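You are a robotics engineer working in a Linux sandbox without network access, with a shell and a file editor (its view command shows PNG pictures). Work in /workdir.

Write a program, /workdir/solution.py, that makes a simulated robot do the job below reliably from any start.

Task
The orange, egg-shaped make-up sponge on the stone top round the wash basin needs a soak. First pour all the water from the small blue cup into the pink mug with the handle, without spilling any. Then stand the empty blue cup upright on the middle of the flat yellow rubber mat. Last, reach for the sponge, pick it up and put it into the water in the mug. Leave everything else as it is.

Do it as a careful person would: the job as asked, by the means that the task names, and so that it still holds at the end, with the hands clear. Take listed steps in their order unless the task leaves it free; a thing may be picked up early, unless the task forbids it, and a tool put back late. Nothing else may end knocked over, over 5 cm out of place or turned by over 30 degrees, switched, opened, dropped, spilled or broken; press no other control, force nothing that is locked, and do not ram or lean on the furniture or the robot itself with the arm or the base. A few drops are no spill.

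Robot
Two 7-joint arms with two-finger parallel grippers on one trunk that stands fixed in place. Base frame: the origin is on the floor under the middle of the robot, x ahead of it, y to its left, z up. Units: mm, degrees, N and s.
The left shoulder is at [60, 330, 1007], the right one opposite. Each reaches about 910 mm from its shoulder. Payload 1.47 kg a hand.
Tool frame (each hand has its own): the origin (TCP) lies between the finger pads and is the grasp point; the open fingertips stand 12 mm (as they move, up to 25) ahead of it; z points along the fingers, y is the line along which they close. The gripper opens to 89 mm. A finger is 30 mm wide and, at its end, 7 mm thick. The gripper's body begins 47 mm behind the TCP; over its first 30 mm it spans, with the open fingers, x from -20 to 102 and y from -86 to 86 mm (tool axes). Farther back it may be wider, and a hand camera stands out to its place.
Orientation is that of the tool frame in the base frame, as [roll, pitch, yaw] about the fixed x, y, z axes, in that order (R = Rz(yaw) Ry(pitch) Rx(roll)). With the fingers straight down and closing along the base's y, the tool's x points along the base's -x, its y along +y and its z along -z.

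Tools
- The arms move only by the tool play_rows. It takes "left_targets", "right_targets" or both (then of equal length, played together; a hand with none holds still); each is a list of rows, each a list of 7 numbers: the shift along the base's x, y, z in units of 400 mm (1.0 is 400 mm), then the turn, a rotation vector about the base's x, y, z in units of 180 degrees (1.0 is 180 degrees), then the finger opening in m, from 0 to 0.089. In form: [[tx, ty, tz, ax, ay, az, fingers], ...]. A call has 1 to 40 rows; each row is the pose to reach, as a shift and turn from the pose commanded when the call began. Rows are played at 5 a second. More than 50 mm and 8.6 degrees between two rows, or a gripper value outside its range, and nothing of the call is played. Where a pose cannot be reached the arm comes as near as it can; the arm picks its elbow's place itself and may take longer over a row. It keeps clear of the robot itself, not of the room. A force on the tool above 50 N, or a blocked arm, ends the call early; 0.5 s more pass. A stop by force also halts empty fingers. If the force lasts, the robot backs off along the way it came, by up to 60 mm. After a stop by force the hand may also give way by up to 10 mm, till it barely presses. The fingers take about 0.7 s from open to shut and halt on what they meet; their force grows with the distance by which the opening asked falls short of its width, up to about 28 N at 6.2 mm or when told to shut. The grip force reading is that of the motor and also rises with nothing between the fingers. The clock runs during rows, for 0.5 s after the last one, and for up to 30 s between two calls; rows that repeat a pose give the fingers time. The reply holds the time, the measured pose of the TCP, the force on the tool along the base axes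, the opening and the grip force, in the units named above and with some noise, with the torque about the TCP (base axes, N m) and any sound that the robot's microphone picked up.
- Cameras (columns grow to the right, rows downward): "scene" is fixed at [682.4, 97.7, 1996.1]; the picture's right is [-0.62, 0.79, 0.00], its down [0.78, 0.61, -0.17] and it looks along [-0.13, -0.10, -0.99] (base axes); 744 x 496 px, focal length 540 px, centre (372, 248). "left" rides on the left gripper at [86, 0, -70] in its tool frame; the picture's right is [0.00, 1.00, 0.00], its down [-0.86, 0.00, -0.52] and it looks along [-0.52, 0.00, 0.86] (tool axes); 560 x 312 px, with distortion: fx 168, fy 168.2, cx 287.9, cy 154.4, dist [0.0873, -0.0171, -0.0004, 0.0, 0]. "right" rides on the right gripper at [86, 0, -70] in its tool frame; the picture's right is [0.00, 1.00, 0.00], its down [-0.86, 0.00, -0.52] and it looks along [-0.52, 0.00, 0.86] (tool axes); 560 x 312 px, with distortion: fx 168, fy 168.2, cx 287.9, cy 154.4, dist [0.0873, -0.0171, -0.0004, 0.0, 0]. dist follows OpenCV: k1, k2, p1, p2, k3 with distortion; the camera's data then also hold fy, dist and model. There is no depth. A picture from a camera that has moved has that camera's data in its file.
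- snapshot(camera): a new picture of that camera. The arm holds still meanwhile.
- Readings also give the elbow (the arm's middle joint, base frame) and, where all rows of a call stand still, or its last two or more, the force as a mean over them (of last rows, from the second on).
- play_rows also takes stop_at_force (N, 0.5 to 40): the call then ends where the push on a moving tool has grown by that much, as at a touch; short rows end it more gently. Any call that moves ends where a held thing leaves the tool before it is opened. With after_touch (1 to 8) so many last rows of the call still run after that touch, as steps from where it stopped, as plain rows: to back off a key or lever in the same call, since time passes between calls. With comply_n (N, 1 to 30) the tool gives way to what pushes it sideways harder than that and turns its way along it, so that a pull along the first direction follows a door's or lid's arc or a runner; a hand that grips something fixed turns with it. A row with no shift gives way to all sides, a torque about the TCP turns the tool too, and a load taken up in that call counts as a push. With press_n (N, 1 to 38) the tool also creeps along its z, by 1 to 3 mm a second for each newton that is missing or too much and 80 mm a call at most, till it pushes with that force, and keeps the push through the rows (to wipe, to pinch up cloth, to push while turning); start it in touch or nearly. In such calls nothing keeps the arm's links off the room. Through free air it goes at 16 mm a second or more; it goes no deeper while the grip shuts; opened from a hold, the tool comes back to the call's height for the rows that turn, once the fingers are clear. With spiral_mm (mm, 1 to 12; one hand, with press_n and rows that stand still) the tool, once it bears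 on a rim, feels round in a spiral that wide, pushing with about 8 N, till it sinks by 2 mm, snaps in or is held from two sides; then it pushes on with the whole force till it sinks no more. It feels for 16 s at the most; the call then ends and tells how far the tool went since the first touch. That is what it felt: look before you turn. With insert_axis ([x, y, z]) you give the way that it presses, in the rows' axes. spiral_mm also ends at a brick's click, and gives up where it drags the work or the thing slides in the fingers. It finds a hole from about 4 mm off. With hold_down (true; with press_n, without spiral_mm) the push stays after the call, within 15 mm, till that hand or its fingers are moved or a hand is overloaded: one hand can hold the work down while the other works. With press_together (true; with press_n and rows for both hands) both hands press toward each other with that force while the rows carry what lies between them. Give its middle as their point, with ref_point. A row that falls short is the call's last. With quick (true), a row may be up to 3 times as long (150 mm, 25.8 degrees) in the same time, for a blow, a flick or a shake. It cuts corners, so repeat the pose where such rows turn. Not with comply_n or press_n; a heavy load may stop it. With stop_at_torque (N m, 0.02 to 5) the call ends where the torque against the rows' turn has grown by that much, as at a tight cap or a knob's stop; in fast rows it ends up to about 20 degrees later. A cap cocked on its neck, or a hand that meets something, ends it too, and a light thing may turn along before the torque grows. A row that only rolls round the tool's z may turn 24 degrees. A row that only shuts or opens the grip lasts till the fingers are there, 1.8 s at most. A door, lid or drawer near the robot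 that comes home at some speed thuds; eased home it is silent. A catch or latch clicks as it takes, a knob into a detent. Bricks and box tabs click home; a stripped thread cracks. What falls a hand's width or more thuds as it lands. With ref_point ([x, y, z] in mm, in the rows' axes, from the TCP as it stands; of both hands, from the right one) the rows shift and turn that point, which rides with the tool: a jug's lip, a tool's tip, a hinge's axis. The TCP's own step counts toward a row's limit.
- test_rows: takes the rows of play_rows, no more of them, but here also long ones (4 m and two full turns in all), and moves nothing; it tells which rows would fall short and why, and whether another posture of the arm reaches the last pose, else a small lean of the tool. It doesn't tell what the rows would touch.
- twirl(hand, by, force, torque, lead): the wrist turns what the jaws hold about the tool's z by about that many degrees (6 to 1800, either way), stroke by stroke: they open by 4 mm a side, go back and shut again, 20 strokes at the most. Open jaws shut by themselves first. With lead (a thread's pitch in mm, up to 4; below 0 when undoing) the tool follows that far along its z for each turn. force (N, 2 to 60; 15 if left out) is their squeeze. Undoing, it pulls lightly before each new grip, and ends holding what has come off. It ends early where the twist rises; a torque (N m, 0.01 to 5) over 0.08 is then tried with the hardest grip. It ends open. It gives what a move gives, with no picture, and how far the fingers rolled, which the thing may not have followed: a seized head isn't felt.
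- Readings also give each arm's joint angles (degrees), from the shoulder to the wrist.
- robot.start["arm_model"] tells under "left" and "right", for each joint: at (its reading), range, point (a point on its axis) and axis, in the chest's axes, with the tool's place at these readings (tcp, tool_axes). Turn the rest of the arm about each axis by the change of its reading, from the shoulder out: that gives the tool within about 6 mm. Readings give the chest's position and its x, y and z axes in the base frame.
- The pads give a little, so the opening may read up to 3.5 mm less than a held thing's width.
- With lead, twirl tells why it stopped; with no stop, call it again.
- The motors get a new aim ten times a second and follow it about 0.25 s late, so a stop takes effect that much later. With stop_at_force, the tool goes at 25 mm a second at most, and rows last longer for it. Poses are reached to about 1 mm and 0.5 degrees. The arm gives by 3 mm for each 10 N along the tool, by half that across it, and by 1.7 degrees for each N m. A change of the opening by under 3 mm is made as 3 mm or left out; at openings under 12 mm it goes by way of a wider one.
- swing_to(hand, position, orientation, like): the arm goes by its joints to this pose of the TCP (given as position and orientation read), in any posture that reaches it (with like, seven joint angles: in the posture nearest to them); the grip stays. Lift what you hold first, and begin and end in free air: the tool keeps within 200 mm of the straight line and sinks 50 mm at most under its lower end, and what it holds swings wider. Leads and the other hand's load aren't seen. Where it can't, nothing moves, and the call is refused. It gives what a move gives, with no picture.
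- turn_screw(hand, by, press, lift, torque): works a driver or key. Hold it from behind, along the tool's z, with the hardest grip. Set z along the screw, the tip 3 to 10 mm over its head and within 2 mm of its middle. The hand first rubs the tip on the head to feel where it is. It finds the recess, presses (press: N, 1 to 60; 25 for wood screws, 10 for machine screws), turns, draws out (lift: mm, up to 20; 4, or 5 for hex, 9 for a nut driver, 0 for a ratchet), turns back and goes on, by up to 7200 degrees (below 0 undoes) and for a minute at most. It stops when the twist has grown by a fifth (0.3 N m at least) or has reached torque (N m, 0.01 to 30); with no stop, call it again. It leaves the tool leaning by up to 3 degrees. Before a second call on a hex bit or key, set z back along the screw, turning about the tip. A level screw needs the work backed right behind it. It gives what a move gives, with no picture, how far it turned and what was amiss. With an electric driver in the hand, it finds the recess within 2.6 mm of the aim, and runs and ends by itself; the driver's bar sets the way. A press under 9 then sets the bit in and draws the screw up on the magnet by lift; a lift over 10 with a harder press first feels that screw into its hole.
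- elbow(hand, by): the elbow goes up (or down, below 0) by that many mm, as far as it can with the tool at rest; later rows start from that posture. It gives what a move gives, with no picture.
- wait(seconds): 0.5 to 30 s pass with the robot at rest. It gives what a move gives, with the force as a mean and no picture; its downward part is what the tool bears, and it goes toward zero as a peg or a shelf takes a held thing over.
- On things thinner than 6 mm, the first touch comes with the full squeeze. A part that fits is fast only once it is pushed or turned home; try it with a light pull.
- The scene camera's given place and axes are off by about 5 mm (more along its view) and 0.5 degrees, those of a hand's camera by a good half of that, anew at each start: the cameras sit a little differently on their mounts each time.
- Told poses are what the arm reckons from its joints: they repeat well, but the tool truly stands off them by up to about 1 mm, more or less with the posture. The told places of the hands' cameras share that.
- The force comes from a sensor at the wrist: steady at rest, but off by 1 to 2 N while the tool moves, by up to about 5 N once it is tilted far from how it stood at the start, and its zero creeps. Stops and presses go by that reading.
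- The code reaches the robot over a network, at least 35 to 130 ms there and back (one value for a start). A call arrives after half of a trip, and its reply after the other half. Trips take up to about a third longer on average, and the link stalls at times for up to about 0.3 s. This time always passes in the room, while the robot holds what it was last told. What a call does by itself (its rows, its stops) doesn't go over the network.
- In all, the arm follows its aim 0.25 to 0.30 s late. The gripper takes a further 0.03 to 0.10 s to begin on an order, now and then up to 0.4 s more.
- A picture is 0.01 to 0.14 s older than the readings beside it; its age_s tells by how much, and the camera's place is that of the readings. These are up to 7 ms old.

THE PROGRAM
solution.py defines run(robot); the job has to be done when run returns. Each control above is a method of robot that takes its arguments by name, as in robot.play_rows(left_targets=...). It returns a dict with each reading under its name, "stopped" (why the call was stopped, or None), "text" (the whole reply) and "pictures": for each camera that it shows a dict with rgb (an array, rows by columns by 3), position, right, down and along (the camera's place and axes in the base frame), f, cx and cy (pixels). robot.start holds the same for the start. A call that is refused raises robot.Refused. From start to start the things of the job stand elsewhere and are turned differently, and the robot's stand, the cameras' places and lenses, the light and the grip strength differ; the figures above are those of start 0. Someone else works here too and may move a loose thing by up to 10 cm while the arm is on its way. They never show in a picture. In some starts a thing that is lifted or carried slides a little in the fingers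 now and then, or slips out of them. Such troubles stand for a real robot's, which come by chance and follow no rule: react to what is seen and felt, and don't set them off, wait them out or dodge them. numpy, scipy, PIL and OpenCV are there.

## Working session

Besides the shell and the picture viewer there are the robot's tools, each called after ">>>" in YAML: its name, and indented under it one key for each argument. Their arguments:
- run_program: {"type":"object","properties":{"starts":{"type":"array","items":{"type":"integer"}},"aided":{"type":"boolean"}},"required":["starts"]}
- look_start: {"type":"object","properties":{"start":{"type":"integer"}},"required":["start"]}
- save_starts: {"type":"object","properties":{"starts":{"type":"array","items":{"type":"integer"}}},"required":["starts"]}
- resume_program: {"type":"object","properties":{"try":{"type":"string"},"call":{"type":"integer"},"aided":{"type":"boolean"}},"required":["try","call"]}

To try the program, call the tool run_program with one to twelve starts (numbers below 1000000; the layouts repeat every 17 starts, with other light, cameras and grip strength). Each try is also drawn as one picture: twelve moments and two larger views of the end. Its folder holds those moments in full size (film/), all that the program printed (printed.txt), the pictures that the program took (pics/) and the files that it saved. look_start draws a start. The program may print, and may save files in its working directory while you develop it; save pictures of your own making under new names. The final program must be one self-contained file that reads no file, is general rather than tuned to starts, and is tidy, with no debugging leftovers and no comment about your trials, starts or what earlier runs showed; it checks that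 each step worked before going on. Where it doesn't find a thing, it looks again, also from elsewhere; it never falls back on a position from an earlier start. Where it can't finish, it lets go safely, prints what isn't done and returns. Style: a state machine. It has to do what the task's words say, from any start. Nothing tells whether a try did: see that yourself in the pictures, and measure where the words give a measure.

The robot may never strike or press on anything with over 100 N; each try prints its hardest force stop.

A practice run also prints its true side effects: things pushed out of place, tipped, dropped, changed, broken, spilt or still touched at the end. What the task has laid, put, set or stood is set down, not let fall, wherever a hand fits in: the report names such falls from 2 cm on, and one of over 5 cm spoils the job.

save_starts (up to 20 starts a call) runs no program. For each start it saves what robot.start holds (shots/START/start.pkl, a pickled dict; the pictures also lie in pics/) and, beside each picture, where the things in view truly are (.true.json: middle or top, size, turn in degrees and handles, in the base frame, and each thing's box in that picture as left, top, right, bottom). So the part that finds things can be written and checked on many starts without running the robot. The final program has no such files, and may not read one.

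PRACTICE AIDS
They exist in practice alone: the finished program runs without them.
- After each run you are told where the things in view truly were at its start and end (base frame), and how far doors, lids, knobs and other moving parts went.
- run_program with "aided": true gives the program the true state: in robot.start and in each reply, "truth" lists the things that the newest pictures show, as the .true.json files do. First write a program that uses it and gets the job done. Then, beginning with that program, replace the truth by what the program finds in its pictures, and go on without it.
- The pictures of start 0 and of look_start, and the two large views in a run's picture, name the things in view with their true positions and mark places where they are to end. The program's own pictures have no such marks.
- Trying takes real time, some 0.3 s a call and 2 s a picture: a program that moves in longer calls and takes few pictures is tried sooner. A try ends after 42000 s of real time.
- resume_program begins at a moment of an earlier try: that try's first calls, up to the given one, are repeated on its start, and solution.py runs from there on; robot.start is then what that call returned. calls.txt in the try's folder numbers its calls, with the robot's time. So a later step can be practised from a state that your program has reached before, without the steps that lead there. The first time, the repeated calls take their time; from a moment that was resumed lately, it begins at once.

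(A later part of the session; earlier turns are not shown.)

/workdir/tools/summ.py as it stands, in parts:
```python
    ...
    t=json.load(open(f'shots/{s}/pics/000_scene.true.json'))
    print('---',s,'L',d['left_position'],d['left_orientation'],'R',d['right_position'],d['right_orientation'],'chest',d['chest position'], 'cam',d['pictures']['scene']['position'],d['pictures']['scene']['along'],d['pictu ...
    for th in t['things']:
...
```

View /workdir/view/m0.png

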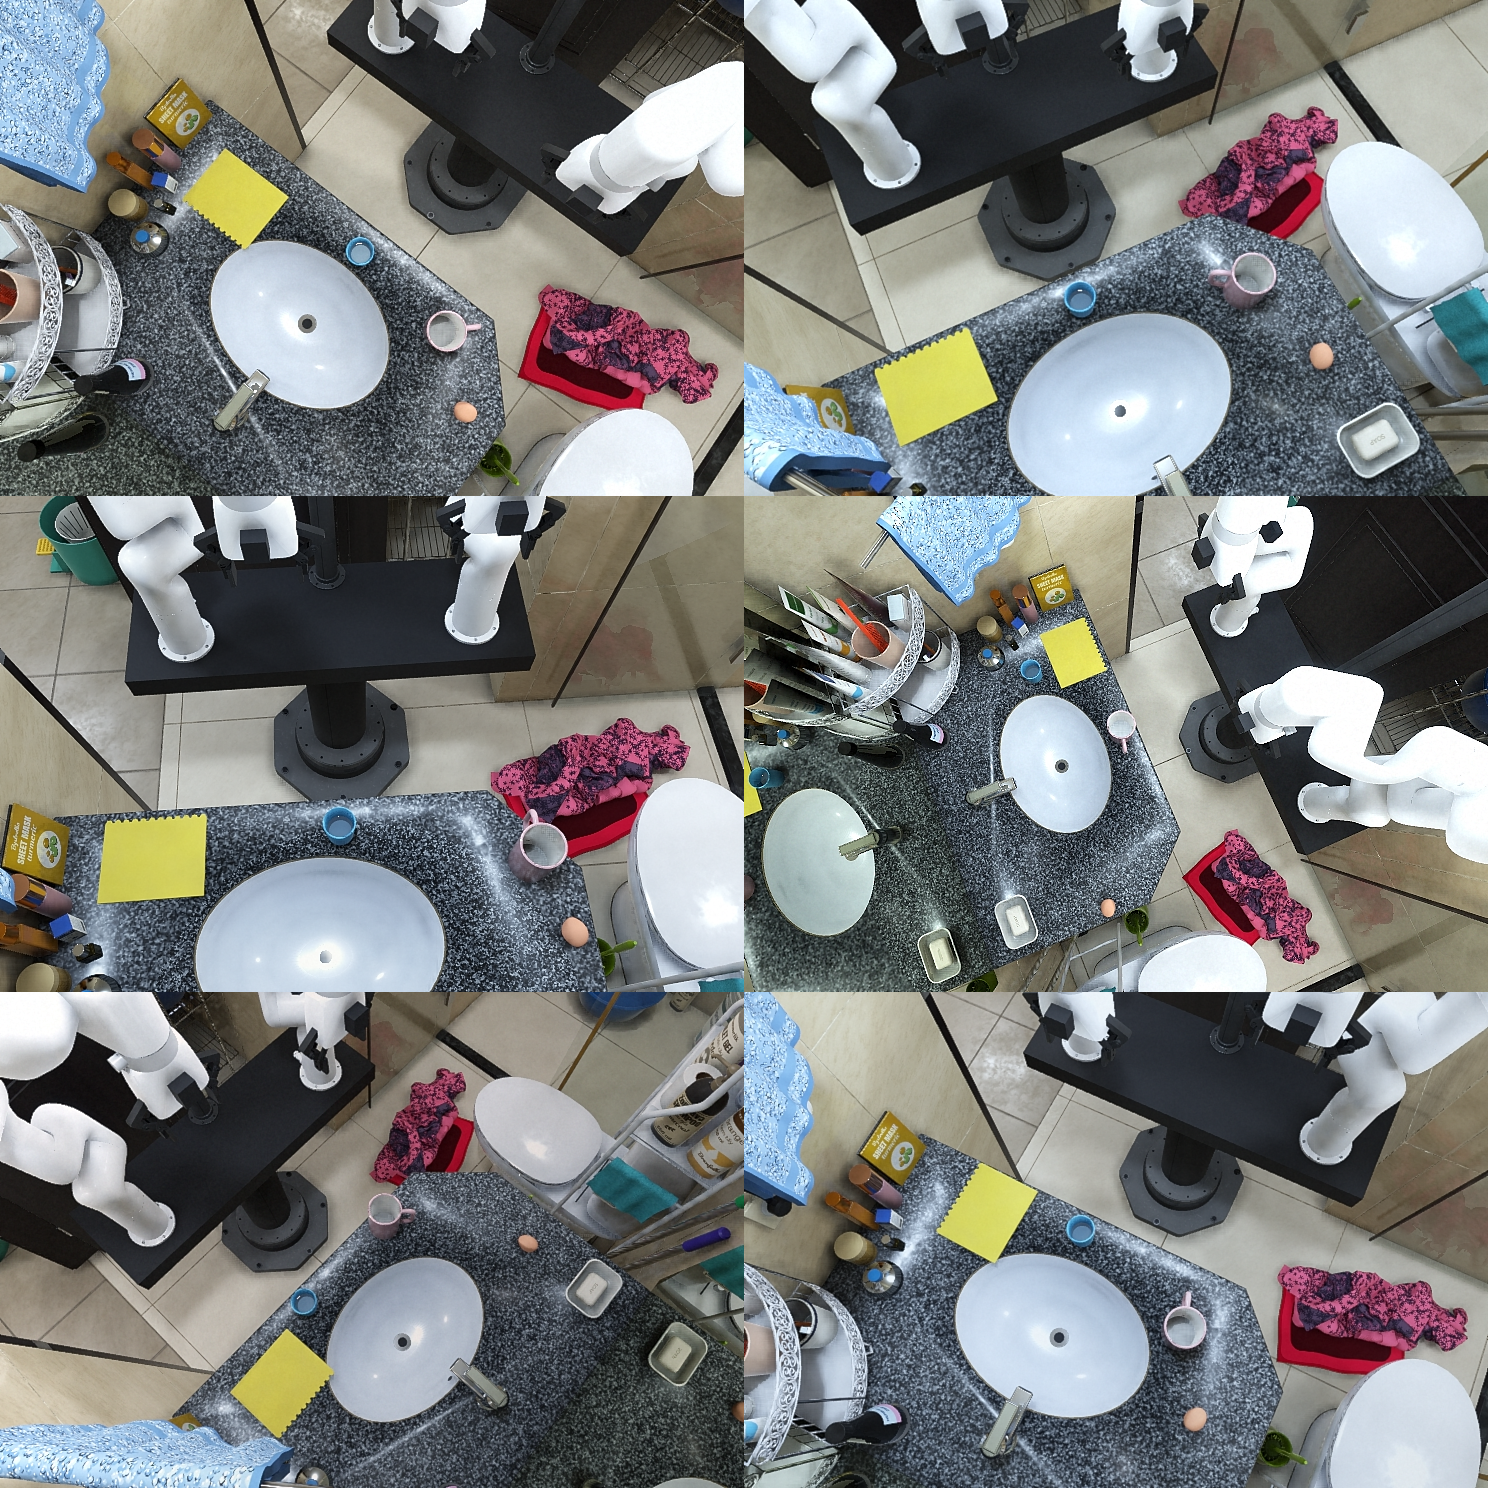

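View /workdir/view/m1.png

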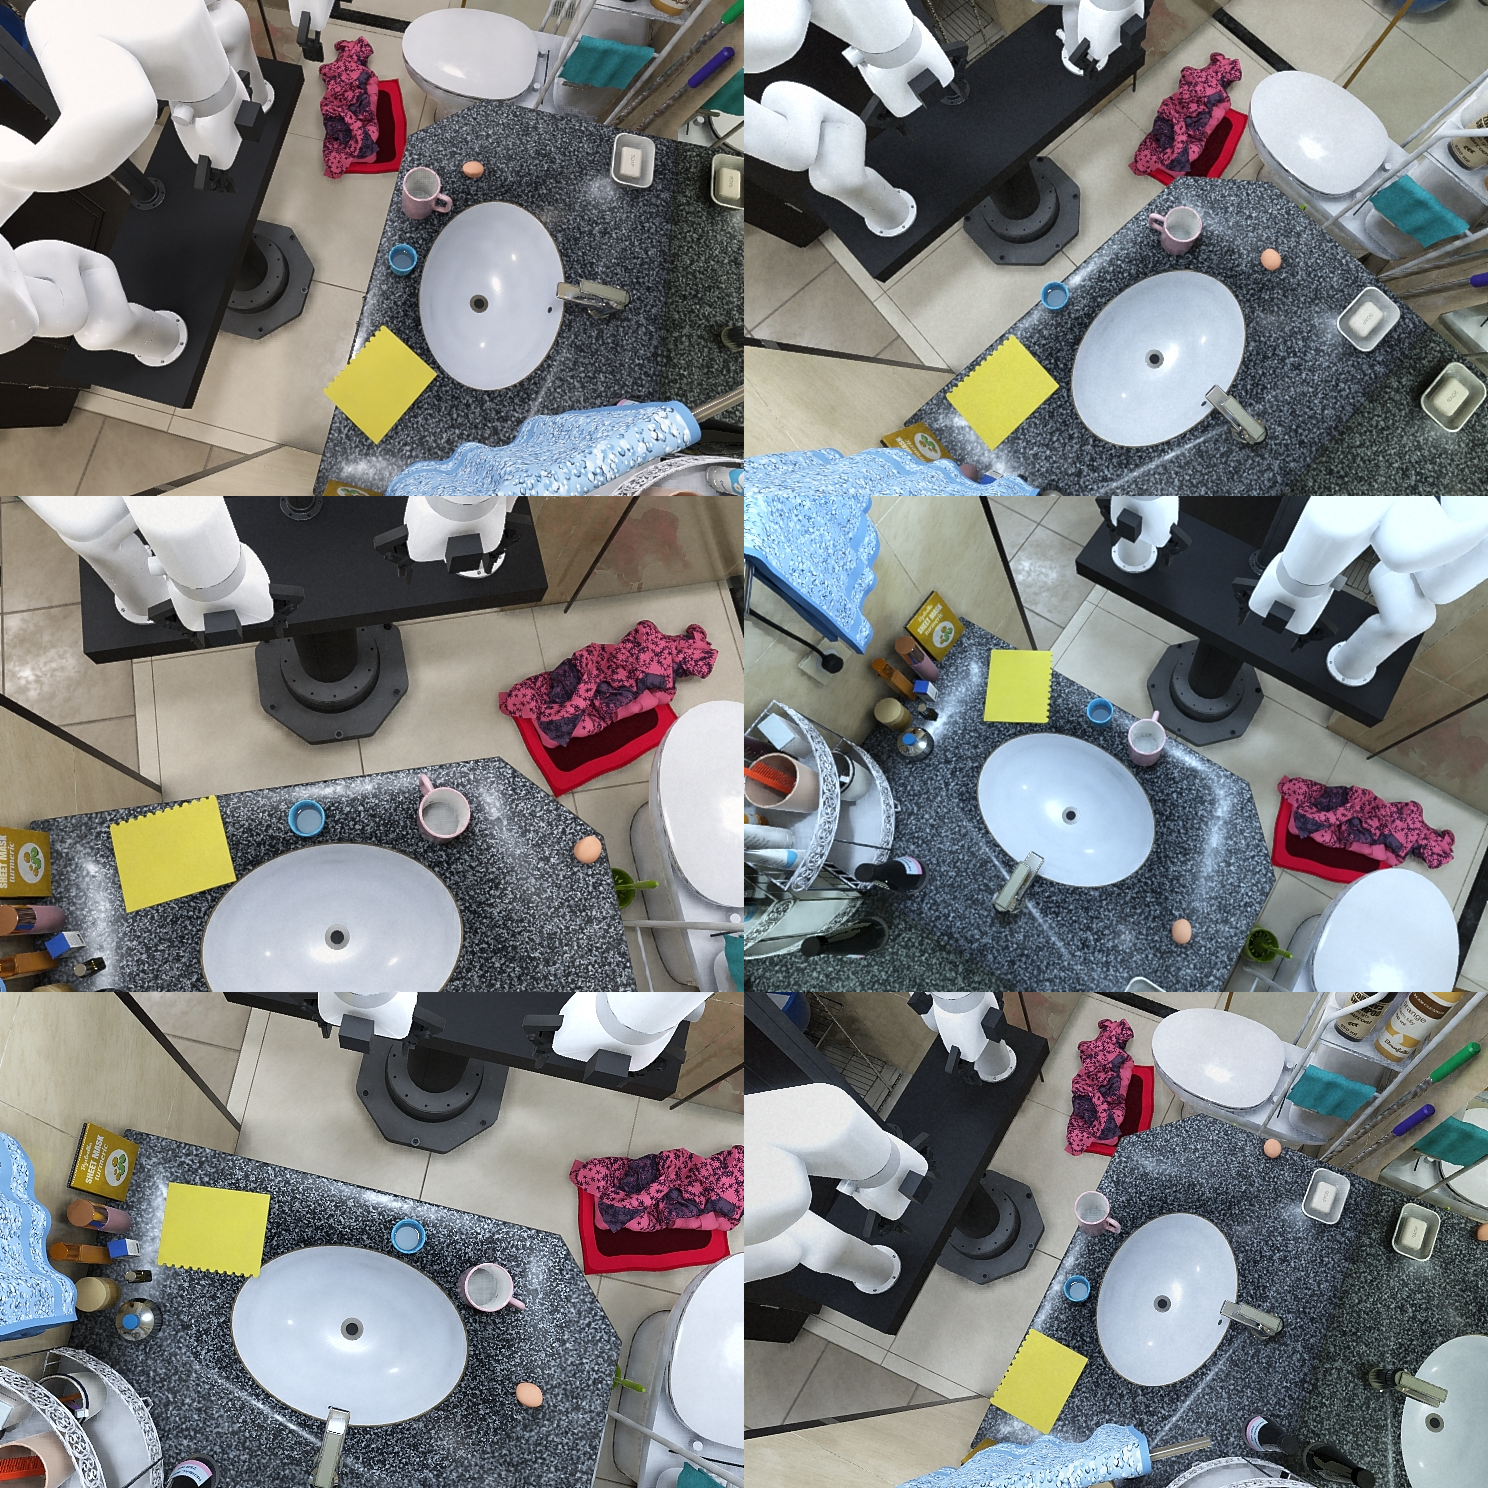

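View /workdir/view/m2.png

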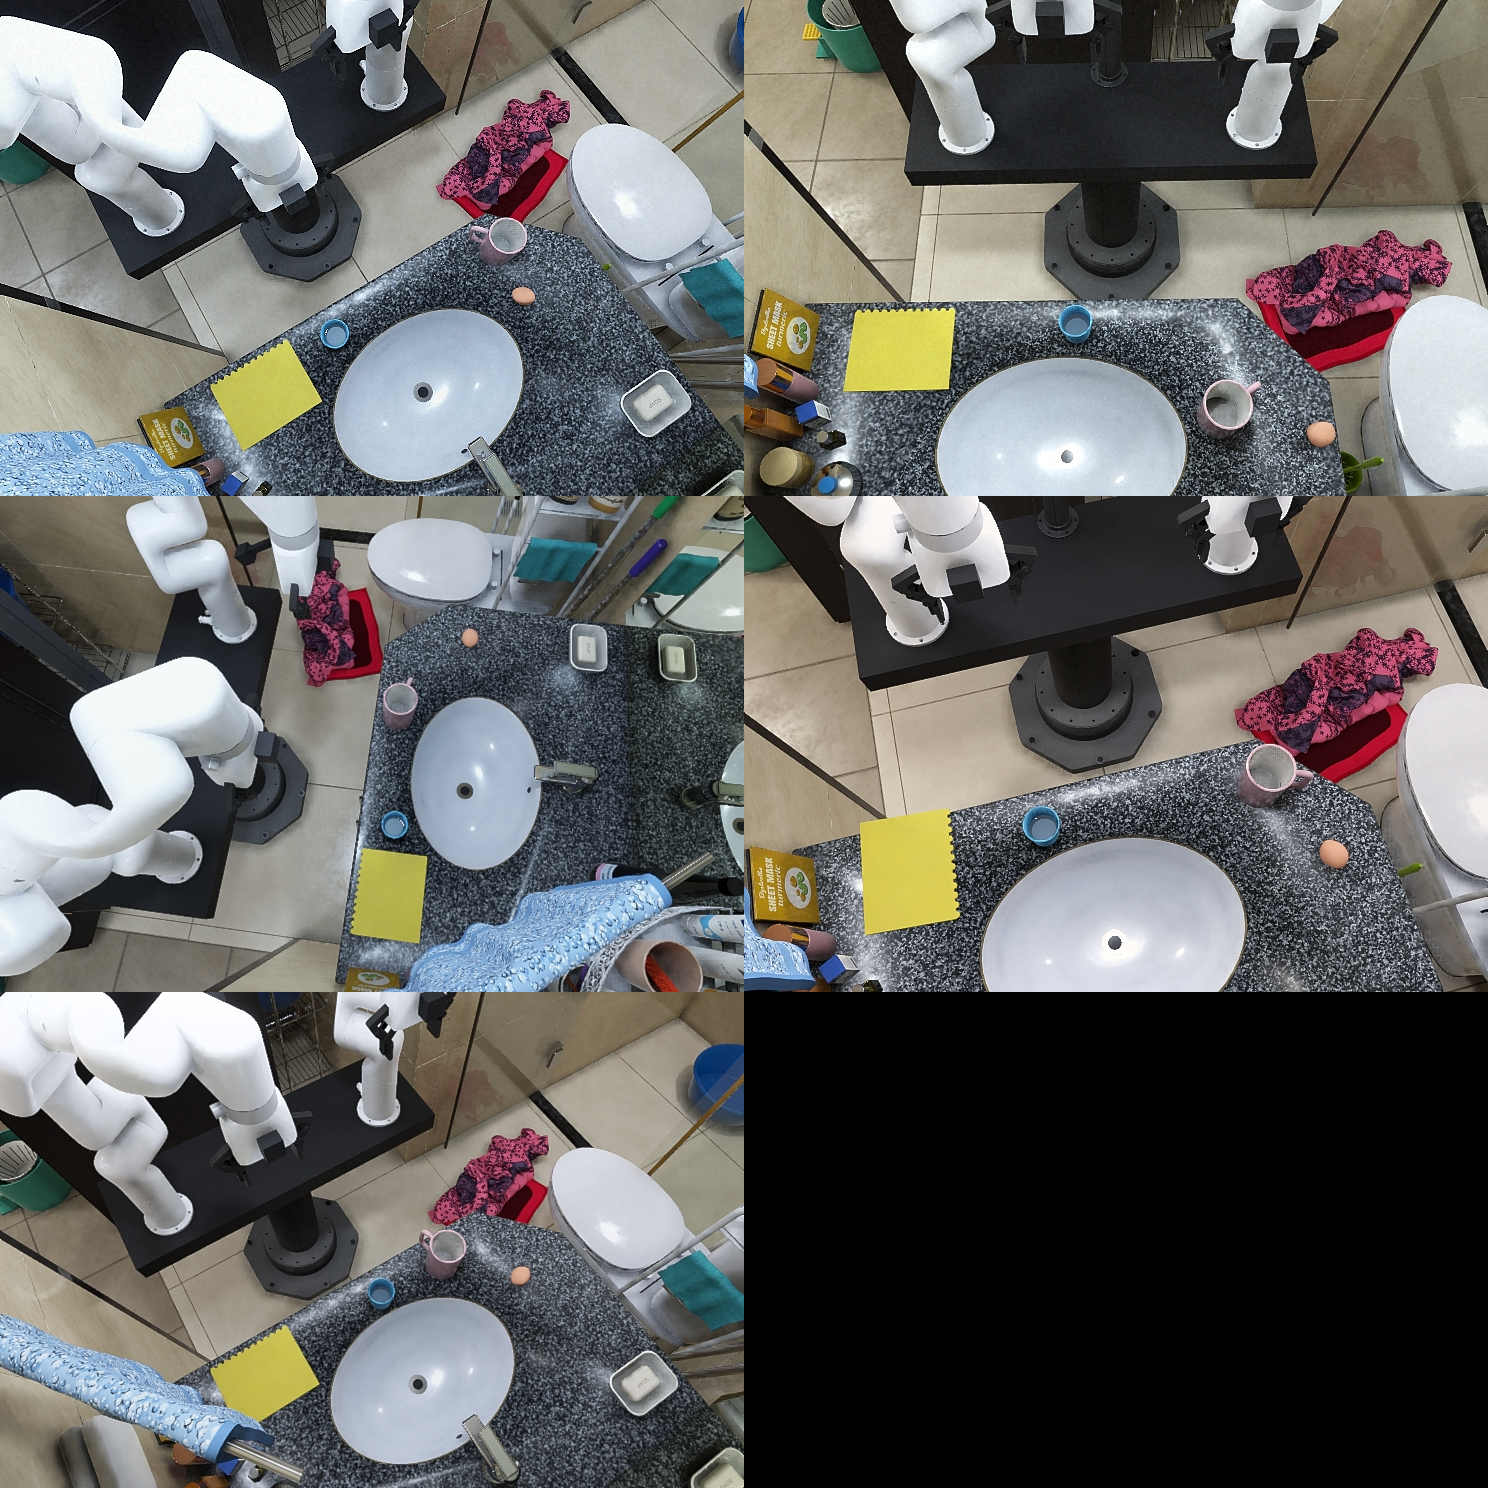

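```bash
cd /workdir; cat > tools/cam.py <<'E'
import numpy as np, cv2, pickle, json
def project(p, P):
    P=np.asarray(P,float); d=P-np.asarray(p['position'])
    z=d@np.asarray(p['along']); x=d@np.asarray(p['right'])/z; y=d@np.asarray(p['down'])/z
    if 'dist' in p:
        k1,k2,p1,p2,k3=p['dist']; r2=x*x+y*y; g=1+k1*r2+k2*r2*r2+k3*r2**3
        x,y=x*g+2*p1*x*y+p2*(r2+2*x*x), y*g+p1*(r2+2*y*y)+2*p2*x*y
    return np.stack([p['cx']+p['f']*x,p['cy']+p.get('fy',p['f'])*y],-1)
def ortho(p,z,x0,x1,y0,y1,step):
    X,Y=np.meshgrid(np.arange(x1,x0,-step),np.arange(y1,y0,-step),indexing='ij')
    uv=project(p,np.stack([X,Y,np.full_like(X,z,dtype=float)],-1)).astype(np.float32)
    return cv2.remap(p['rgb'],uv[...,0]-.5,uv[...,1]-.5,cv2.INTER_CUBIC)
def load(s): return pickle.load(open(f'/workdir/shots/{s}/start.pkl','rb'))
def truth(s): return {t['name']:t for t in json.load(open(f'/workdir/shots/{s}/pics/000_scene.true.json'))['things']}
E
python3 - <<'E'
import sys; sys.path.insert(0,'tools')
from cam import *
from PIL import Image
ims=[]
for s in (3,0):
    p=load(s)['pictures']['scene']
    im=ortho(p,804,400,1200,-800,600,1.0).copy()
    for x in range(400,1200,100):
        cv2.line(im,(0,1200-x),(1400,1200-x),(0,255,0),1); cv2.putText(im,str(x),(0,1200-x-3),0,.5,(255,0,0),2)
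    for y in range(-800,600,100):
        cv2.line(im,(600-y,0),(600-y,800),(0,255,0),1); cv2.putText(im,str(y),(600-y+2,12),0,.5,(255,0,0),2)
    ims.append(im)
Image.fromarray(np.vstack(ims)).save('view/o.png')
rows=[]
for name in ('dosing cup','pink tooth mug','make-up sponge'):
    row=[]
    for s in (1,2,8,10,13,15):
        p=load(s)['pictures']['scene']; b=truth(s)[name]['box']; c=((b[0]+b[2])//2,(b[1]+b[3])//2)
        r=45 if 'mug' in name else 28
        row.append(cv2.resize(cv2.getRectSubPix(p['rgb'],(2*r,2*r),c),(260,260),interpolation=cv2.INTER_CUBIC))
    rows.append(np.hstack(row))
Image.fromarray(np.vstack(rows)).save('view/z.png')
E
```

```text
(no output)
```

View /workdir/view/o.png

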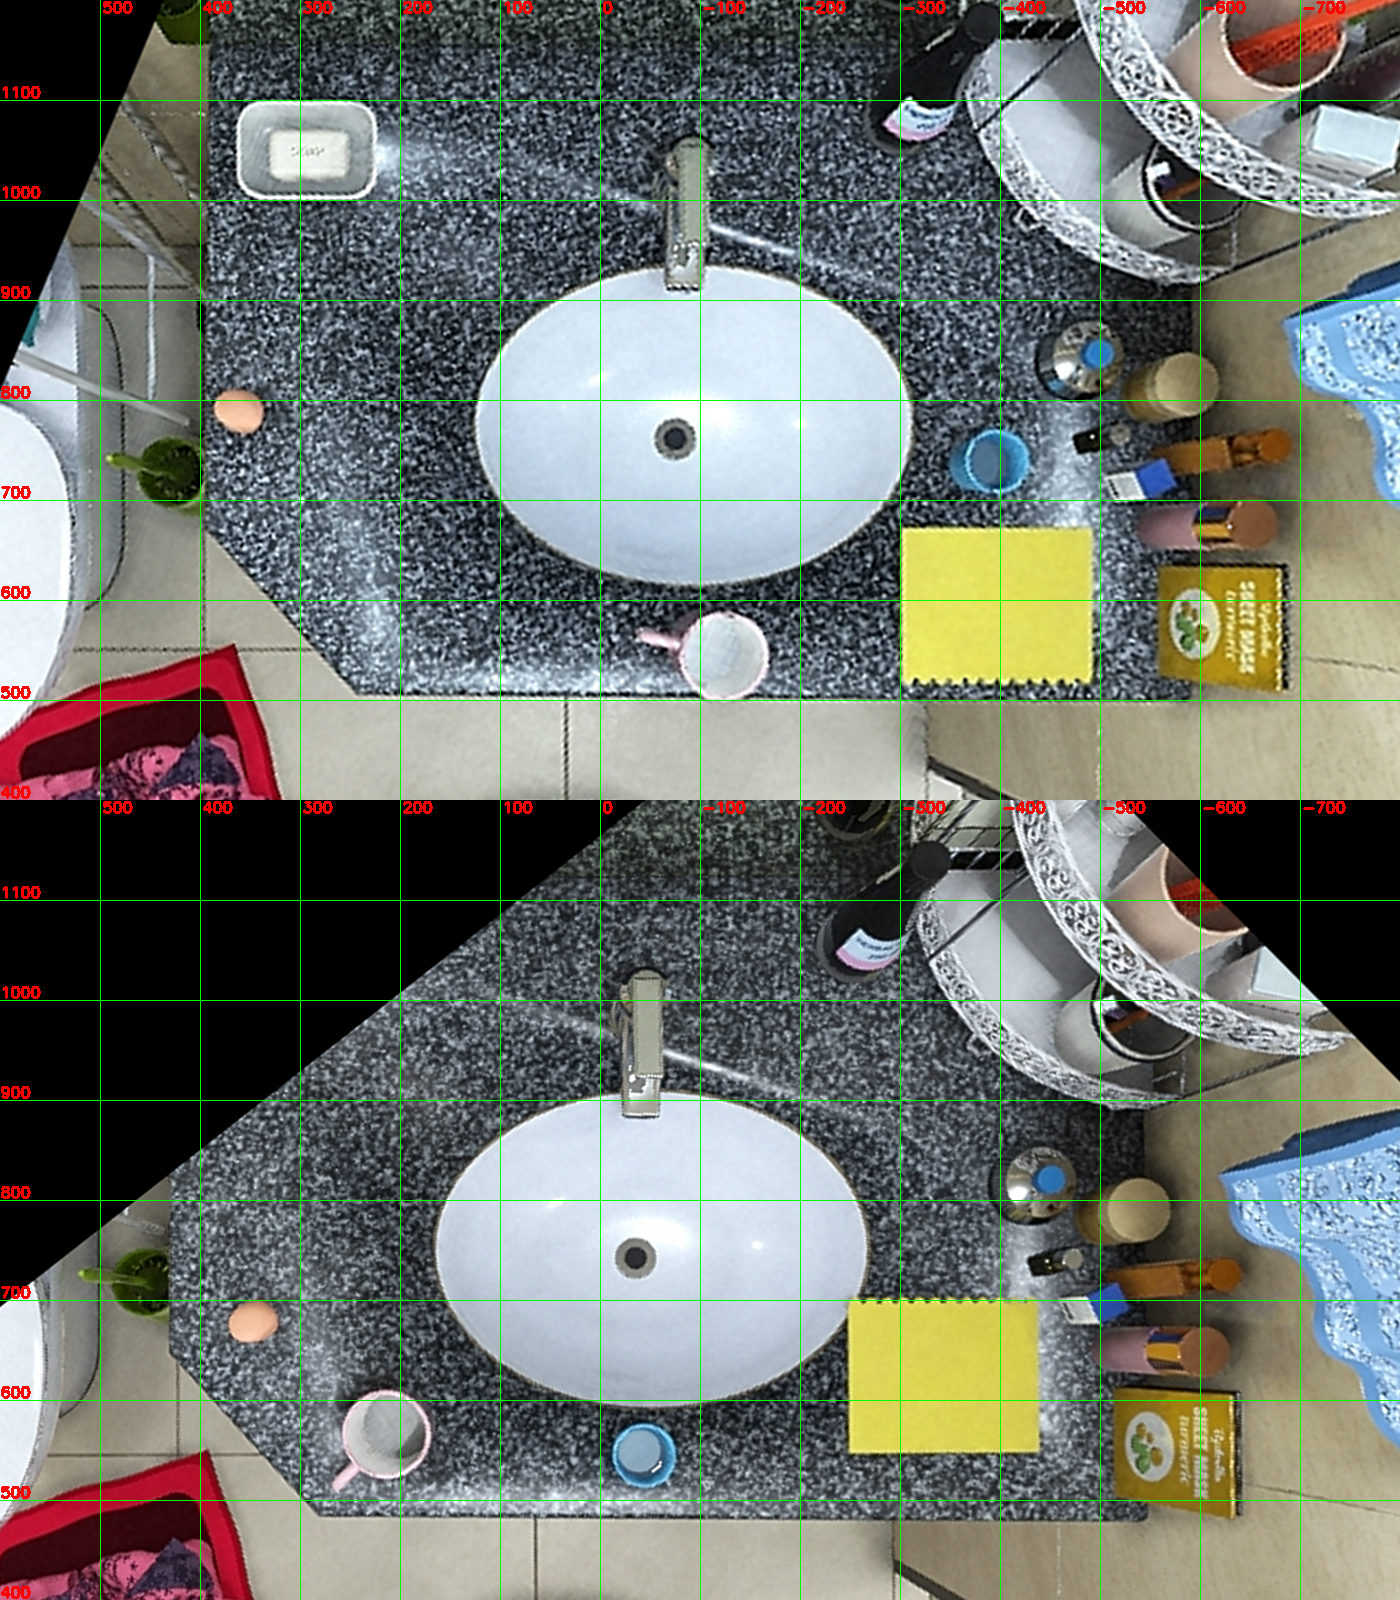

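View /workdir/view/z.png

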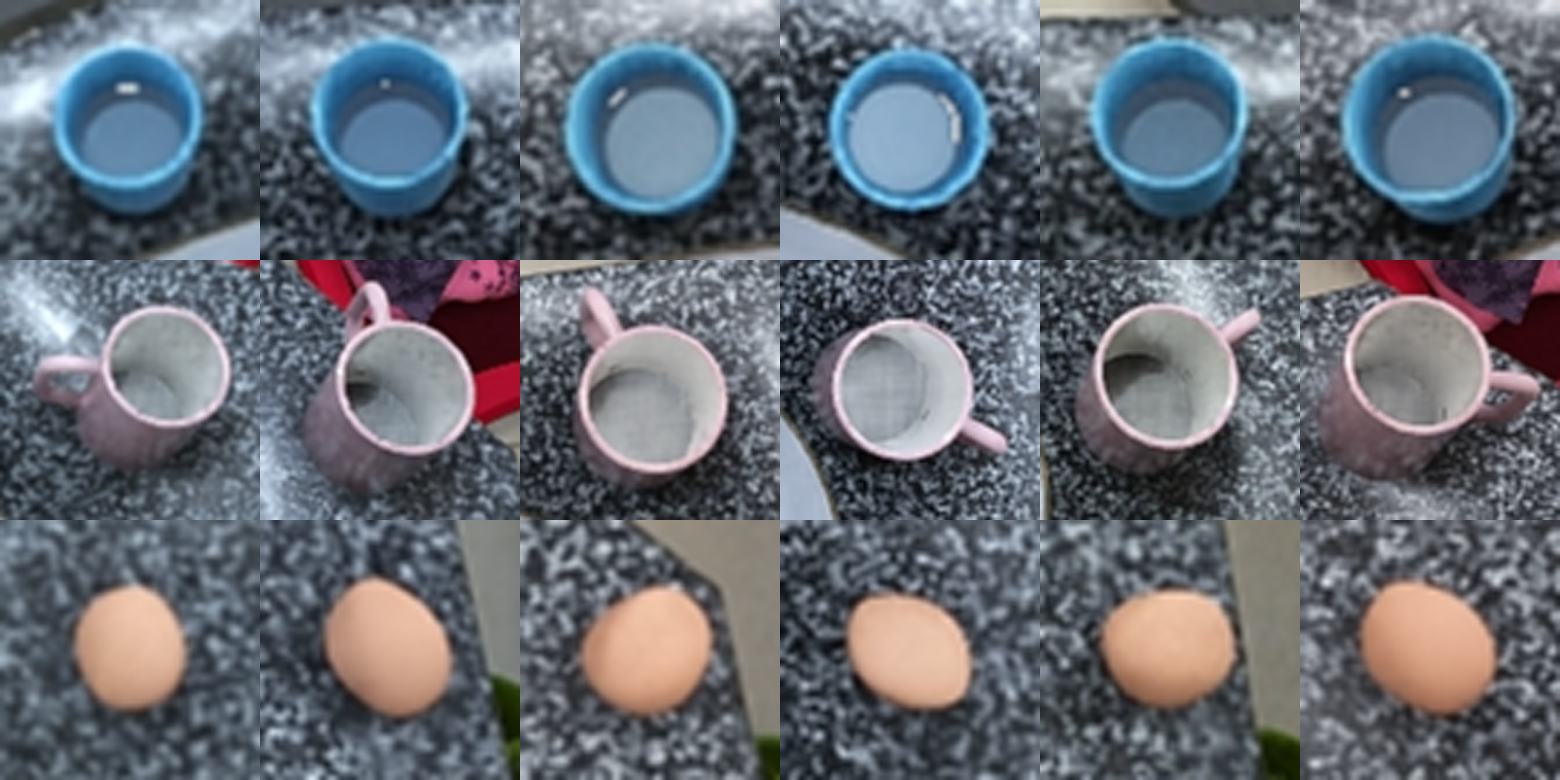

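```bash
cd /workdir; cat > tools/kin.py <<'E'
import numpy as np
from scipy.spatial.transform import Rotation as Rot
def rotv(v): return Rot.from_rotvec(np.radians(v)).as_matrix()
def axis_rot(a,t):
    K=np.array([[0,-a[2],a[1]],[a[2],0,-a[0]],[-a[1],a[0],0]])
    return np.eye(3)+np.sin(t)*K+(1-np.cos(t))*K@K
class Chain:
    def __init__(s,start,hand):
        m=start['arm_model'][hand]
        C=np.array(start['chest axes']).T; c=np.array(start['chest position'])
        s.at=np.radians(m['at']); s.rng=np.radians(m['range'])
        s.pt=np.array(m['point'])@C.T+c
        s.ax=np.array(m['axis'])@C.T; s.ax/=np.linalg.norm(s.ax,axis=1)[:,None]
        s.tcp=C@np.array(m['tcp'])+c; s.R=C@np.array(m['tool_axes']).T
    def fk(s,q):
        R=np.eye(3); t=np.zeros(3); P=[];A=[]
        for i in range(7):
            P.append(R@s.pt[i]+t); A.append(R@s.ax[i])
            Q=axis_rot(s.ax[i],q[i]-s.at[i]); t=t+R@(s.pt[i]-Q@s.pt[i]); R=R@Q
        return R@s.tcp+t,R@s.R,np.array(P),np.array(A)
    def ik(s,p,R,q,it=60):
        q=q.copy()
        for k in range(it):
            x,Q,P,A=s.fk(q)
            e=np.r_[(p-x)/300,Rot.from_matrix(R@Q.T).as_rotvec()]
            if np.linalg.norm(e)<1e-4: break
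            J=np.vstack([np.cross(A,x-P).T/300,A.T])
            d=J.T@np.linalg.solve(J@J.T+1e-3*np.eye(6),e)
            d*=min(1,.3/np.abs(d).max())
            q=np.clip(q+d,s.rng[:,0],s.rng[:,1])
        return q,np.linalg.norm(e)
def tool(az,pitch,roll=0):
    a,p=np.radians([az,pitch])
    z=np.array([np.cos(a)*np.cos(p),np.sin(a)*np.cos(p),-np.sin(p)])
    x=np.array([np.cos(a)*np.sin(p),np.sin(a)*np.sin(p),np.cos(p)])
    return np.column_stack([x,np.cross(z,x),z])@rotv([0,0,roll])
E
python3 - <<'E'
import sys; sys.path.insert(0,'tools')
from cam import *; from kin import *
np.set_printoptions(precision=0,suppress=True)
d=load(0)
for h in ('left','right'):
    c=Chain(d,h); x,R,P,A=c.fk(np.zeros(7)); print(h,x,R.round(2).tolist(),P.round(1).tolist(),A.round(2).tolist())
p=d['pictures']['scene']
def hit(p,u,v,z):
    r=p['along']+p['right']*(u-p['cx'])/p['f']+p['down']*(v-p['cy'])/p['f']
    return p['position']+r*(z-p['position'][2])/r[2]
print('wall corner foot',hit(p,304,150,0),'glass foot',hit(p,641,276,0))
for s in range(17):
    t=truth(s); m=t['pink tooth mug']; a=np.radians(m['yaw']); b=np.array(m['centre'])-19.5*np.array([np.cos(a),np.sin(a),0])
    cu=np.array(t['dosing cup']['centre']); sp=np.array(t['make-up sponge']['centre'])
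    L=np.array([60,330]);Rr=np.array([60,-330])
    print(s,'mug',b[:2],'R',int(np.linalg.norm(b[:2]-Rr)),'L',int(np.linalg.norm(b[:2]-L)),'| cup R',int(np.linalg.norm(cu[:2]-Rr)),'L',int(np.linalg.norm(cu[:2]-L)),'| cup-mug',int(np.linalg.norm(cu[:2]-b[:2])),'| sponge L',int(np.linalg.norm(sp[:2]-L)),'sp-mug',int(np.linalg.norm(sp[:2]-b[:2])), load(s)['left_joint angles'], load(s)['right_joint angles'])
E
```

```text
left [ -41.  330. 1889.] [[-1.0, -0.0, -0.0], [0.0, -1.0, -0.0], [-0.0, -0.0, 1.0]] [[60.1, 329.9, 1007.0], [60.1, 329.9, 1007.0], [60.1, 329.9, 1300.0], [112.6, 329.9, 1300.0], [35.1, 329.9, 1642.5], [35.1, 329.9, 1642.5], [-40.9, 329.9, 1739.4]] [[0.0, 0.0, -1.0], [0.0, 1.0, 0.0], [-0.0, 0.0, -1.0], [0.0, 1.0, 0.0], [-0.0, 0.0, -1.0], [0.0, 1.0, 0.0], [0.0, 0.0, -1.0]]
right [ -41. -330. 1889.] [[-1.0, -0.0, -0.0], [0.0, -1.0, -0.0], [-0.0, -0.0, 1.0]] [[59.9, -330.1, 1007.0], [59.9, -330.1, 1007.0], [60.0, -330.1, 1300.0], [112.4, -330.1, 1300.0], [34.9, -330.2, 1642.5], [34.9, -330.2, 1642.5], [-41.2, -330.1, 1739.5]] [[0.0, 0.0, 1.0], [0.0, 1.0, 0.0], [0.0, -0.0, 1.0], [0.0, 1.0, 0.0], [-0.0, -0.0, 1.0], [0.0, 1.0, 0.0], [-0.0, -0.0, 1.0]]
wall corner foot [ 275. -556.    0.] glass foot [-119.  739.    0.]
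0 mug [593. 206.] R 755 L 546 | cup R 586 L 623 | cup-mug 241 | sponge L 637 sp-mug 175 [55.3, -31.3, -18.8, 104.4, -9.9, 105.4, -143.5] [38.8, -9.7, 4.5, 72.5, 0.9, 117.1, -136.4]
1 mug [682. 211.] R 824 L 633 | cup R 560 L 656 | cup-mug 320 | sponge L 801 sp-mug 189 [62.1, -21.8, -22.4, 99.3, -8.2, 100.8, -140.4] [37.9, -15.4, 3.7, 82.2, 1.1, 113.1, -138.1]
2 mug [650. 340.] R 892 L 589 | cup R 601 L 604 | cup-mug 353 | sponge L 722 sp-mug 140 [56.6, -31.2, -19.2, 91.9, -11.0, 117.3, -145.0] [40.8, -13.4, 3.4, 84.1, 0.8, 109.3, -135.6]
3 mug [ 546. -111.] R 533 L 656 | cup R 668 L 972 | cup-mug 322 | sponge L 720 sp-mug 515 [34.3, -13.8, 11.8, 97.4, 2.8, 96.1, -134.0] [79.2, -32.0, -28.1, 82.2, -17.8, 125.2, -135.7]
4 mug [544.  70.] R 628 L 549 | cup R 498 L 724 | cup-mug 279 | sponge L 789 sp-mug 364 [43.2, -12.5, -9.1, 81.2, -2.1, 111.1, -146.3] [45.4, -17.0, -3.2, 78.8, -1.1, 118.2, -138.2]
5 mug [651. 195.] R 790 L 605 | cup R 548 L 642 | cup-mug 297 | sponge L 735 sp-mug 174 [50.6, -18.8, -7.1, 79.6, -2.7, 119.0, -137.3] [65.5, -20.6, -24.7, 93.5, -8.7, 105.2, -140.2]
6 mug [559. 109.] R 664 L 545 | cup R 572 L 622 | cup-mug 153 | sponge L 618 sp-mug 158 [46.9, -15.3, -12.8, 82.3, -3.6, 112.6, -146.9] [39.4, -9.7, 4.0, 72.2, 0.7, 117.4, -136.4]
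7 mug [610. 115.] R 707 L 590 | cup R 485 L 689 | cup-mug 310 | sponge L 739 sp-mug 216 [44.5, -14.9, -9.5, 89.1, -2.5, 105.6, -145.3] [50.0, -19.4, -6.8, 79.7, -2.6, 119.5, -137.7]
8 mug [600. 160.] R 728 L 565 | cup R 573 L 640 | cup-mug 223 | sponge L 629 sp-mug 255 [86.7, -24.5, -36.9, 84.6, -15.8, 114.5, -134.4] [34.8, -5.5, 2.4, 79.1, 0.2, 106.4, -142.7]
9 mug [562. -10.] R 595 L 606 | cup R 521 L 676 | cup-mug 131 | sponge L 809 sp-mug 404 [47.0, -11.2, -9.4, 89.4, -1.9, 101.7, -142.6] [65.7, -22.3, -24.8, 95.7, -9.5, 104.5, -139.8]
10 mug [628. 158.] R 748 L 593 | cup R 615 L 602 | cup-mug 156 | sponge L 736 sp-mug 211 [81.7, -17.5, -36.3, 81.1, -11.2, 112.8, -137.7] [34.8, -7.7, 0.6, 79.6, 0.0, 108.0, -144.6]
11 mug [528.  -4.] R 570 L 574 | cup R 530 L 720 | cup-mug 181 | sponge L 808 sp-mug 495 [40.3, -10.7, 4.1, 77.5, 0.8, 113.1, -135.4] [82.1, -26.9, -32.8, 83.7, -16.2, 118.3, -135.7]
12 mug [588. 302.] R 823 L 528 | cup R 549 L 669 | cup-mug 413 | sponge L 647 sp-mug 119 [47.1, -20.2, -4.8, 82.8, -1.9, 117.4, -138.3] [35.1, -7.8, 3.7, 91.8, 0.5, 96.0, -141.3]
13 mug [724. 177.] R 835 L 681 | cup R 561 L 641 | cup-mug 300 | sponge L 701 sp-mug 177 [63.5, -25.0, -23.2, 88.0, -10.7, 114.6, -142.5] [40.5, -6.9, 4.2, 69.1, 0.6, 117.8, -135.0]
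14 mug [556.  84.] R 646 L 553 | cup R 535 L 741 | cup-mug 284 | sponge L 662 sp-mug 293 [63.7, -20.1, -23.4, 94.6, -8.0, 103.8, -140.3] [73.4, -25.8, -28.8, 89.6, -13.2, 112.7, -138.2]
15 mug [588. 206.] R 751 L 542 | cup R 534 L 716 | cup-mug 377 | sponge L 674 sp-mug 166 [62.7, -26.9, -23.0, 101.8, -10.4, 103.1, -140.3] [65.8, -25.5, -24.8, 99.7, -10.7, 103.5, -139.3]
16 mug [578. 180.] R 726 L 539 | cup R 615 L 603 | cup-mug 168 | sponge L 642 sp-mug 185 [56.7, -22.6, -20.0, 82.6, -8.7, 118.5, -146.0] [35.9, -8.7, 0.5, 85.1, 0.1, 103.6, -143.6]
```

```bash
cd /workdir; cat > tools/base.py <<'E'
import numpy as np, cv2, pickle
from scipy.spatial.transform import Rotation as Rot
np.set_printoptions(precision=1,suppress=True,linewidth=200)
def rotv(v): return Rot.from_rotvec(np.radians(v)).as_matrix()
def tool(az,pitch,roll=0):
    a,p=np.radians([az,pitch])
    z=np.array([np.cos(a)*np.cos(p),np.sin(a)*np.cos(p),-np.sin(p)])
    x=np.array([np.cos(a)*np.sin(p),np.sin(a)*np.sin(p),np.cos(p)])
    return np.column_stack([x,np.cross(z,x),z])@rotv([0,0,roll])
def rpy(R): return Rot.from_matrix(R).as_euler('xyz',degrees=True).tolist()
class Bot:
    def __init__(s,robot):
        s.r=robot; s.st=dict(robot.start); s.open={h:min(89,robot.start[h+'_opening']) for h in('left','right')}
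    def take(s,rep):
        s.st.update({k:v for k,v in rep.items() if k!='pictures'}); return rep
    def pose(s,h): return np.array(s.st[h+'_position'],float),Rot.from_euler('xyz',s.st[h+'_orientation'],degrees=True).as_matrix()
    def show(s,h,tag=''):
        t=s.st; print(tag,'t',t['time'],h,t[h+'_position'],t[h+'_orientation'],'F',t[h+'_force'],'T',t[h+'_torque'],'open',t[h+'_opening'],t[h+'_grasp_force'],'q',t[h+'_joint angles'],'elb',t[h+'_elbow'],'stop',t.get('stopped'))
    def play(s,h,poses,opening=None,**kw):
        if opening is not None: s.open[h]=opening
        for i in range(0,len(poses),40):
            p0,R0=s.pose(h)
            rows=[[*((p-p0)/400),*(Rot.from_matrix(R@R0.T).as_rotvec()/np.pi),s.open[h]/1000] for p,R in poses[i:i+40]]
            rep=s.take(s.r.play_rows(**{h+'_targets':[[float(v) for v in r] for r in rows]},**kw))
            if rep['stopped']: break
        return rep
    def move(s,h,p=None,R=None,opening=None,v=150,w=30,**kw):
        p0,R0=s.pose(h); p=p0 if p is None else np.array(p,float); R=R0 if R is None else R
        rv=Rot.from_matrix(R@R0.T).as_rotvec(degrees=True)
        n=max(2,int(np.ceil(5*1.57*max(np.linalg.norm(p-p0)/v,np.linalg.norm(rv)/w))))
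        u=(1-np.cos(np.pi*np.arange(1,n+1)/n))/2
        return s.play(h,[(p0+k*(p-p0),rotv(k*rv)@R0) for k in u],opening,**kw)
    def grip(s,h,o): return s.play(h,[s.pose(h)]*3,o)
    def swing(s,h,p,R,like=None):
        kw={} if like is None else {'like':[float(v) for v in like]}
        return s.take(s.r.swing_to(hand=h,position=[float(v) for v in p],orientation=rpy(R),**kw))
    def snap(s,c,name=None):
        rep=s.take(s.r.snapshot(camera=c)); p=rep['pictures'][c]
        if name: pickle.dump({'pic':p,'st':{k:v for k,v in s.st.items() if k!='arm_model'}},open(name+'.pkl','wb'))
        return p
    def truth(s,name): return [t for t in s.r.start['truth'] if name in t['name']][0]
E
cat > exp.py <<'E'
def run(robot):
    b=Bot(robot)
    print(robot.start.keys()); print(type(robot.start.get('truth')), robot.start.get('truth'))
    r=b.swing('left',[450,200,1300],tool(-20,30),like=[20,-20,0,90,0,0,0]); b.show('left'); print(r['text'], r.keys())
    r=b.move('left',[620,90,1520],tool(-22,0)); b.show('left'); print(r['text'], r.keys(), r['pictures'].keys())
    for o in (89,55,30,0):
        b.grip('left',o); b.show('left'); b.snap('scene',f'g0_{o}'); b.snap('left',f'h_{o}')
    b.move('left',R=tool(-22,0,90),opening=55); b.show('left'); b.snap('scene','g90')
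    b.move('left',R=tool(-22,0,180-10),opening=55); b.show('left'); b.snap('scene','g170')
E
cat tools/base.py exp.py > solution.py
```

```text
(no output)
```

>>> run_program:
  starts: [0]
  aided: true

```text
start 0: the program ran to its end; ended at 26 s after 18 calls; force stops 0; side effects: none; picture: runs/002_start0/film.png
truly, at the start (base frame, mm): dosing cup middle [566.0, -34.0, 834.0], turned -104.0 degrees; pink tooth mug middle [579.0, 220.0, 862.0], turned 135.0 degrees; silicone soap mat middle [637.0, -341.0, 806.0], turned 90.0 degrees; make-up sponge middle [697.0, 348.0, 821.0]
truly, at the end (base frame, mm): dosing cup middle [566.0, -34.0, 834.0], turned -104.0 degrees; pink tooth mug middle [579.0, 220.0, 862.0], turned 135.0 degrees; silicone soap mat middle [637.0, -341.0, 806.0], turned 90.0 degrees; make-up sponge middle [697.0, 348.0, 821.0]
2.5, -0.1, -2.0]
left_torque: [-0.11, -0.21, -0.13]
left_opening: 88.8
left_grasp_force: 0.1
left_joint angles: [-134.0, -27.9, 87.2, 28.5, -101.6, -63.3, 162.9]
left_elbow: [191.1, 269.1, 1267.0]
left hand out of reach, approached as far as the arm can: row 11 (row 11: the arm is stretched; short by 8.0 mm and 1.0 degrees)
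right_position: [308.5, -86.2, 1283.0]
right_orientation: [-180.0, 0.0, -180.0]
right_force: [-0.1, 0.0, 0.0]
right_torque: [-0.01, -0.02, 0.0]
right_opening: 88.8
right_grasp_force: 0.1
right_joint angles: [38.7, -9.7, 4.5, 72.6, 0.9, 117.1, -136.4]
right_elbow: [58.8, -325.1, 1304.9]
left joints allow a turn about the tool's z of: [340.0, -10.0]
chest position: [0.1, -0.1, 1007.0]
chest axes: [[1.0, 0.0, -0.0001], [0.0, 1.0, 0.0], [0.0001, 0.0, 1.0]] dict_keys(['stopped', 'text', 'time', 'left_position', 'left_orientation', 'left_force', 'left_torque', 'left_opening', 'left_grasp_force', 'left_joint angles', 'left_elbow', 'left hand out of reach, approached as far as the arm can', 'right_position', 'right_orientation', 'right_force', 'right_torque', 'right_opening', 'right_grasp_force', 'right_joint angles', 'right_elbow', "left joints allow a turn about the tool's z of", 'chest position', 'chest axes', 'truth', 'pictures']) dict_keys([])
 t 10.4 left [578.1, 117.5, 1464.7] [176.8, -82.7, -18.1] F [2.3, 0.2, -2.3] T [-0.12, -0.26, -0.16] open 88.8 0.0 q [-133.9, -27.9, 87.2, 28.6, -101.6, -63.2, 162.7] elb [191.1, 269.1, 1267.0] stop None
 t 12.1 left [578.1, 117.5, 1464.7] [176.8, -82.7, -18.1] F [2.2, 0.4, -2.2] T [-0.12, -0.25, -0.17] open 54.9 0.1 q [-133.9, -27.9, 87.2, 28.6, -101.6, -63.2, 162.7] elb [191.1, 269.1, 1267.0] stop None
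 t 13.6 left [578.1, 117.5, 1464.7] [176.8, -82.7, -18.1] F [2.3, 0.4, -2.3] T [-0.12, -0.26, -0.18] open 30.0 0.1 q [-133.9, -27.9, 87.2, 28.6, -101.6, -63.2, 162.7] elb [191.1, 269.1, 1267.0] stop None
 t 15.2 left [578.1, 117.5, 1464.7] [176.8, -82.7, -18.1] F [2.1, 0.4, -2.4] T [-0.13, -0.28, -0.17] open 0.0 22.9 q [-133.9, -27.9, 87.2, 28.6, -101.6, -63.2, 162.7] elb [191.1, 269.1, 1267.0] stop None
 t 20.7 left [578.1, 117.1, 1464.9] [-90.2, 0.3, -112.3] F [2.3, 0.0, -2.6] T [-0.15, -0.35, -0.14] open 55.2 0.0 q [-84.0, -13.5, 76.4, 62.8, -124.8, -36.8, 55.6] elb [105.1, 268.1, 1294.9] stop None
 t 25.6 left [578.5, 117.0, 1464.9] [-89.0, 79.8, -110.8] F [2.0, 0.1, -2.0] T [-0.12, -0.28, -0.13] open 55.2 0.0 q [-80.0, -8.4, 83.3, 60.9, -144.0, -32.4, -12.5] elb [104.9, 285.0, 1297.9] stop None
```

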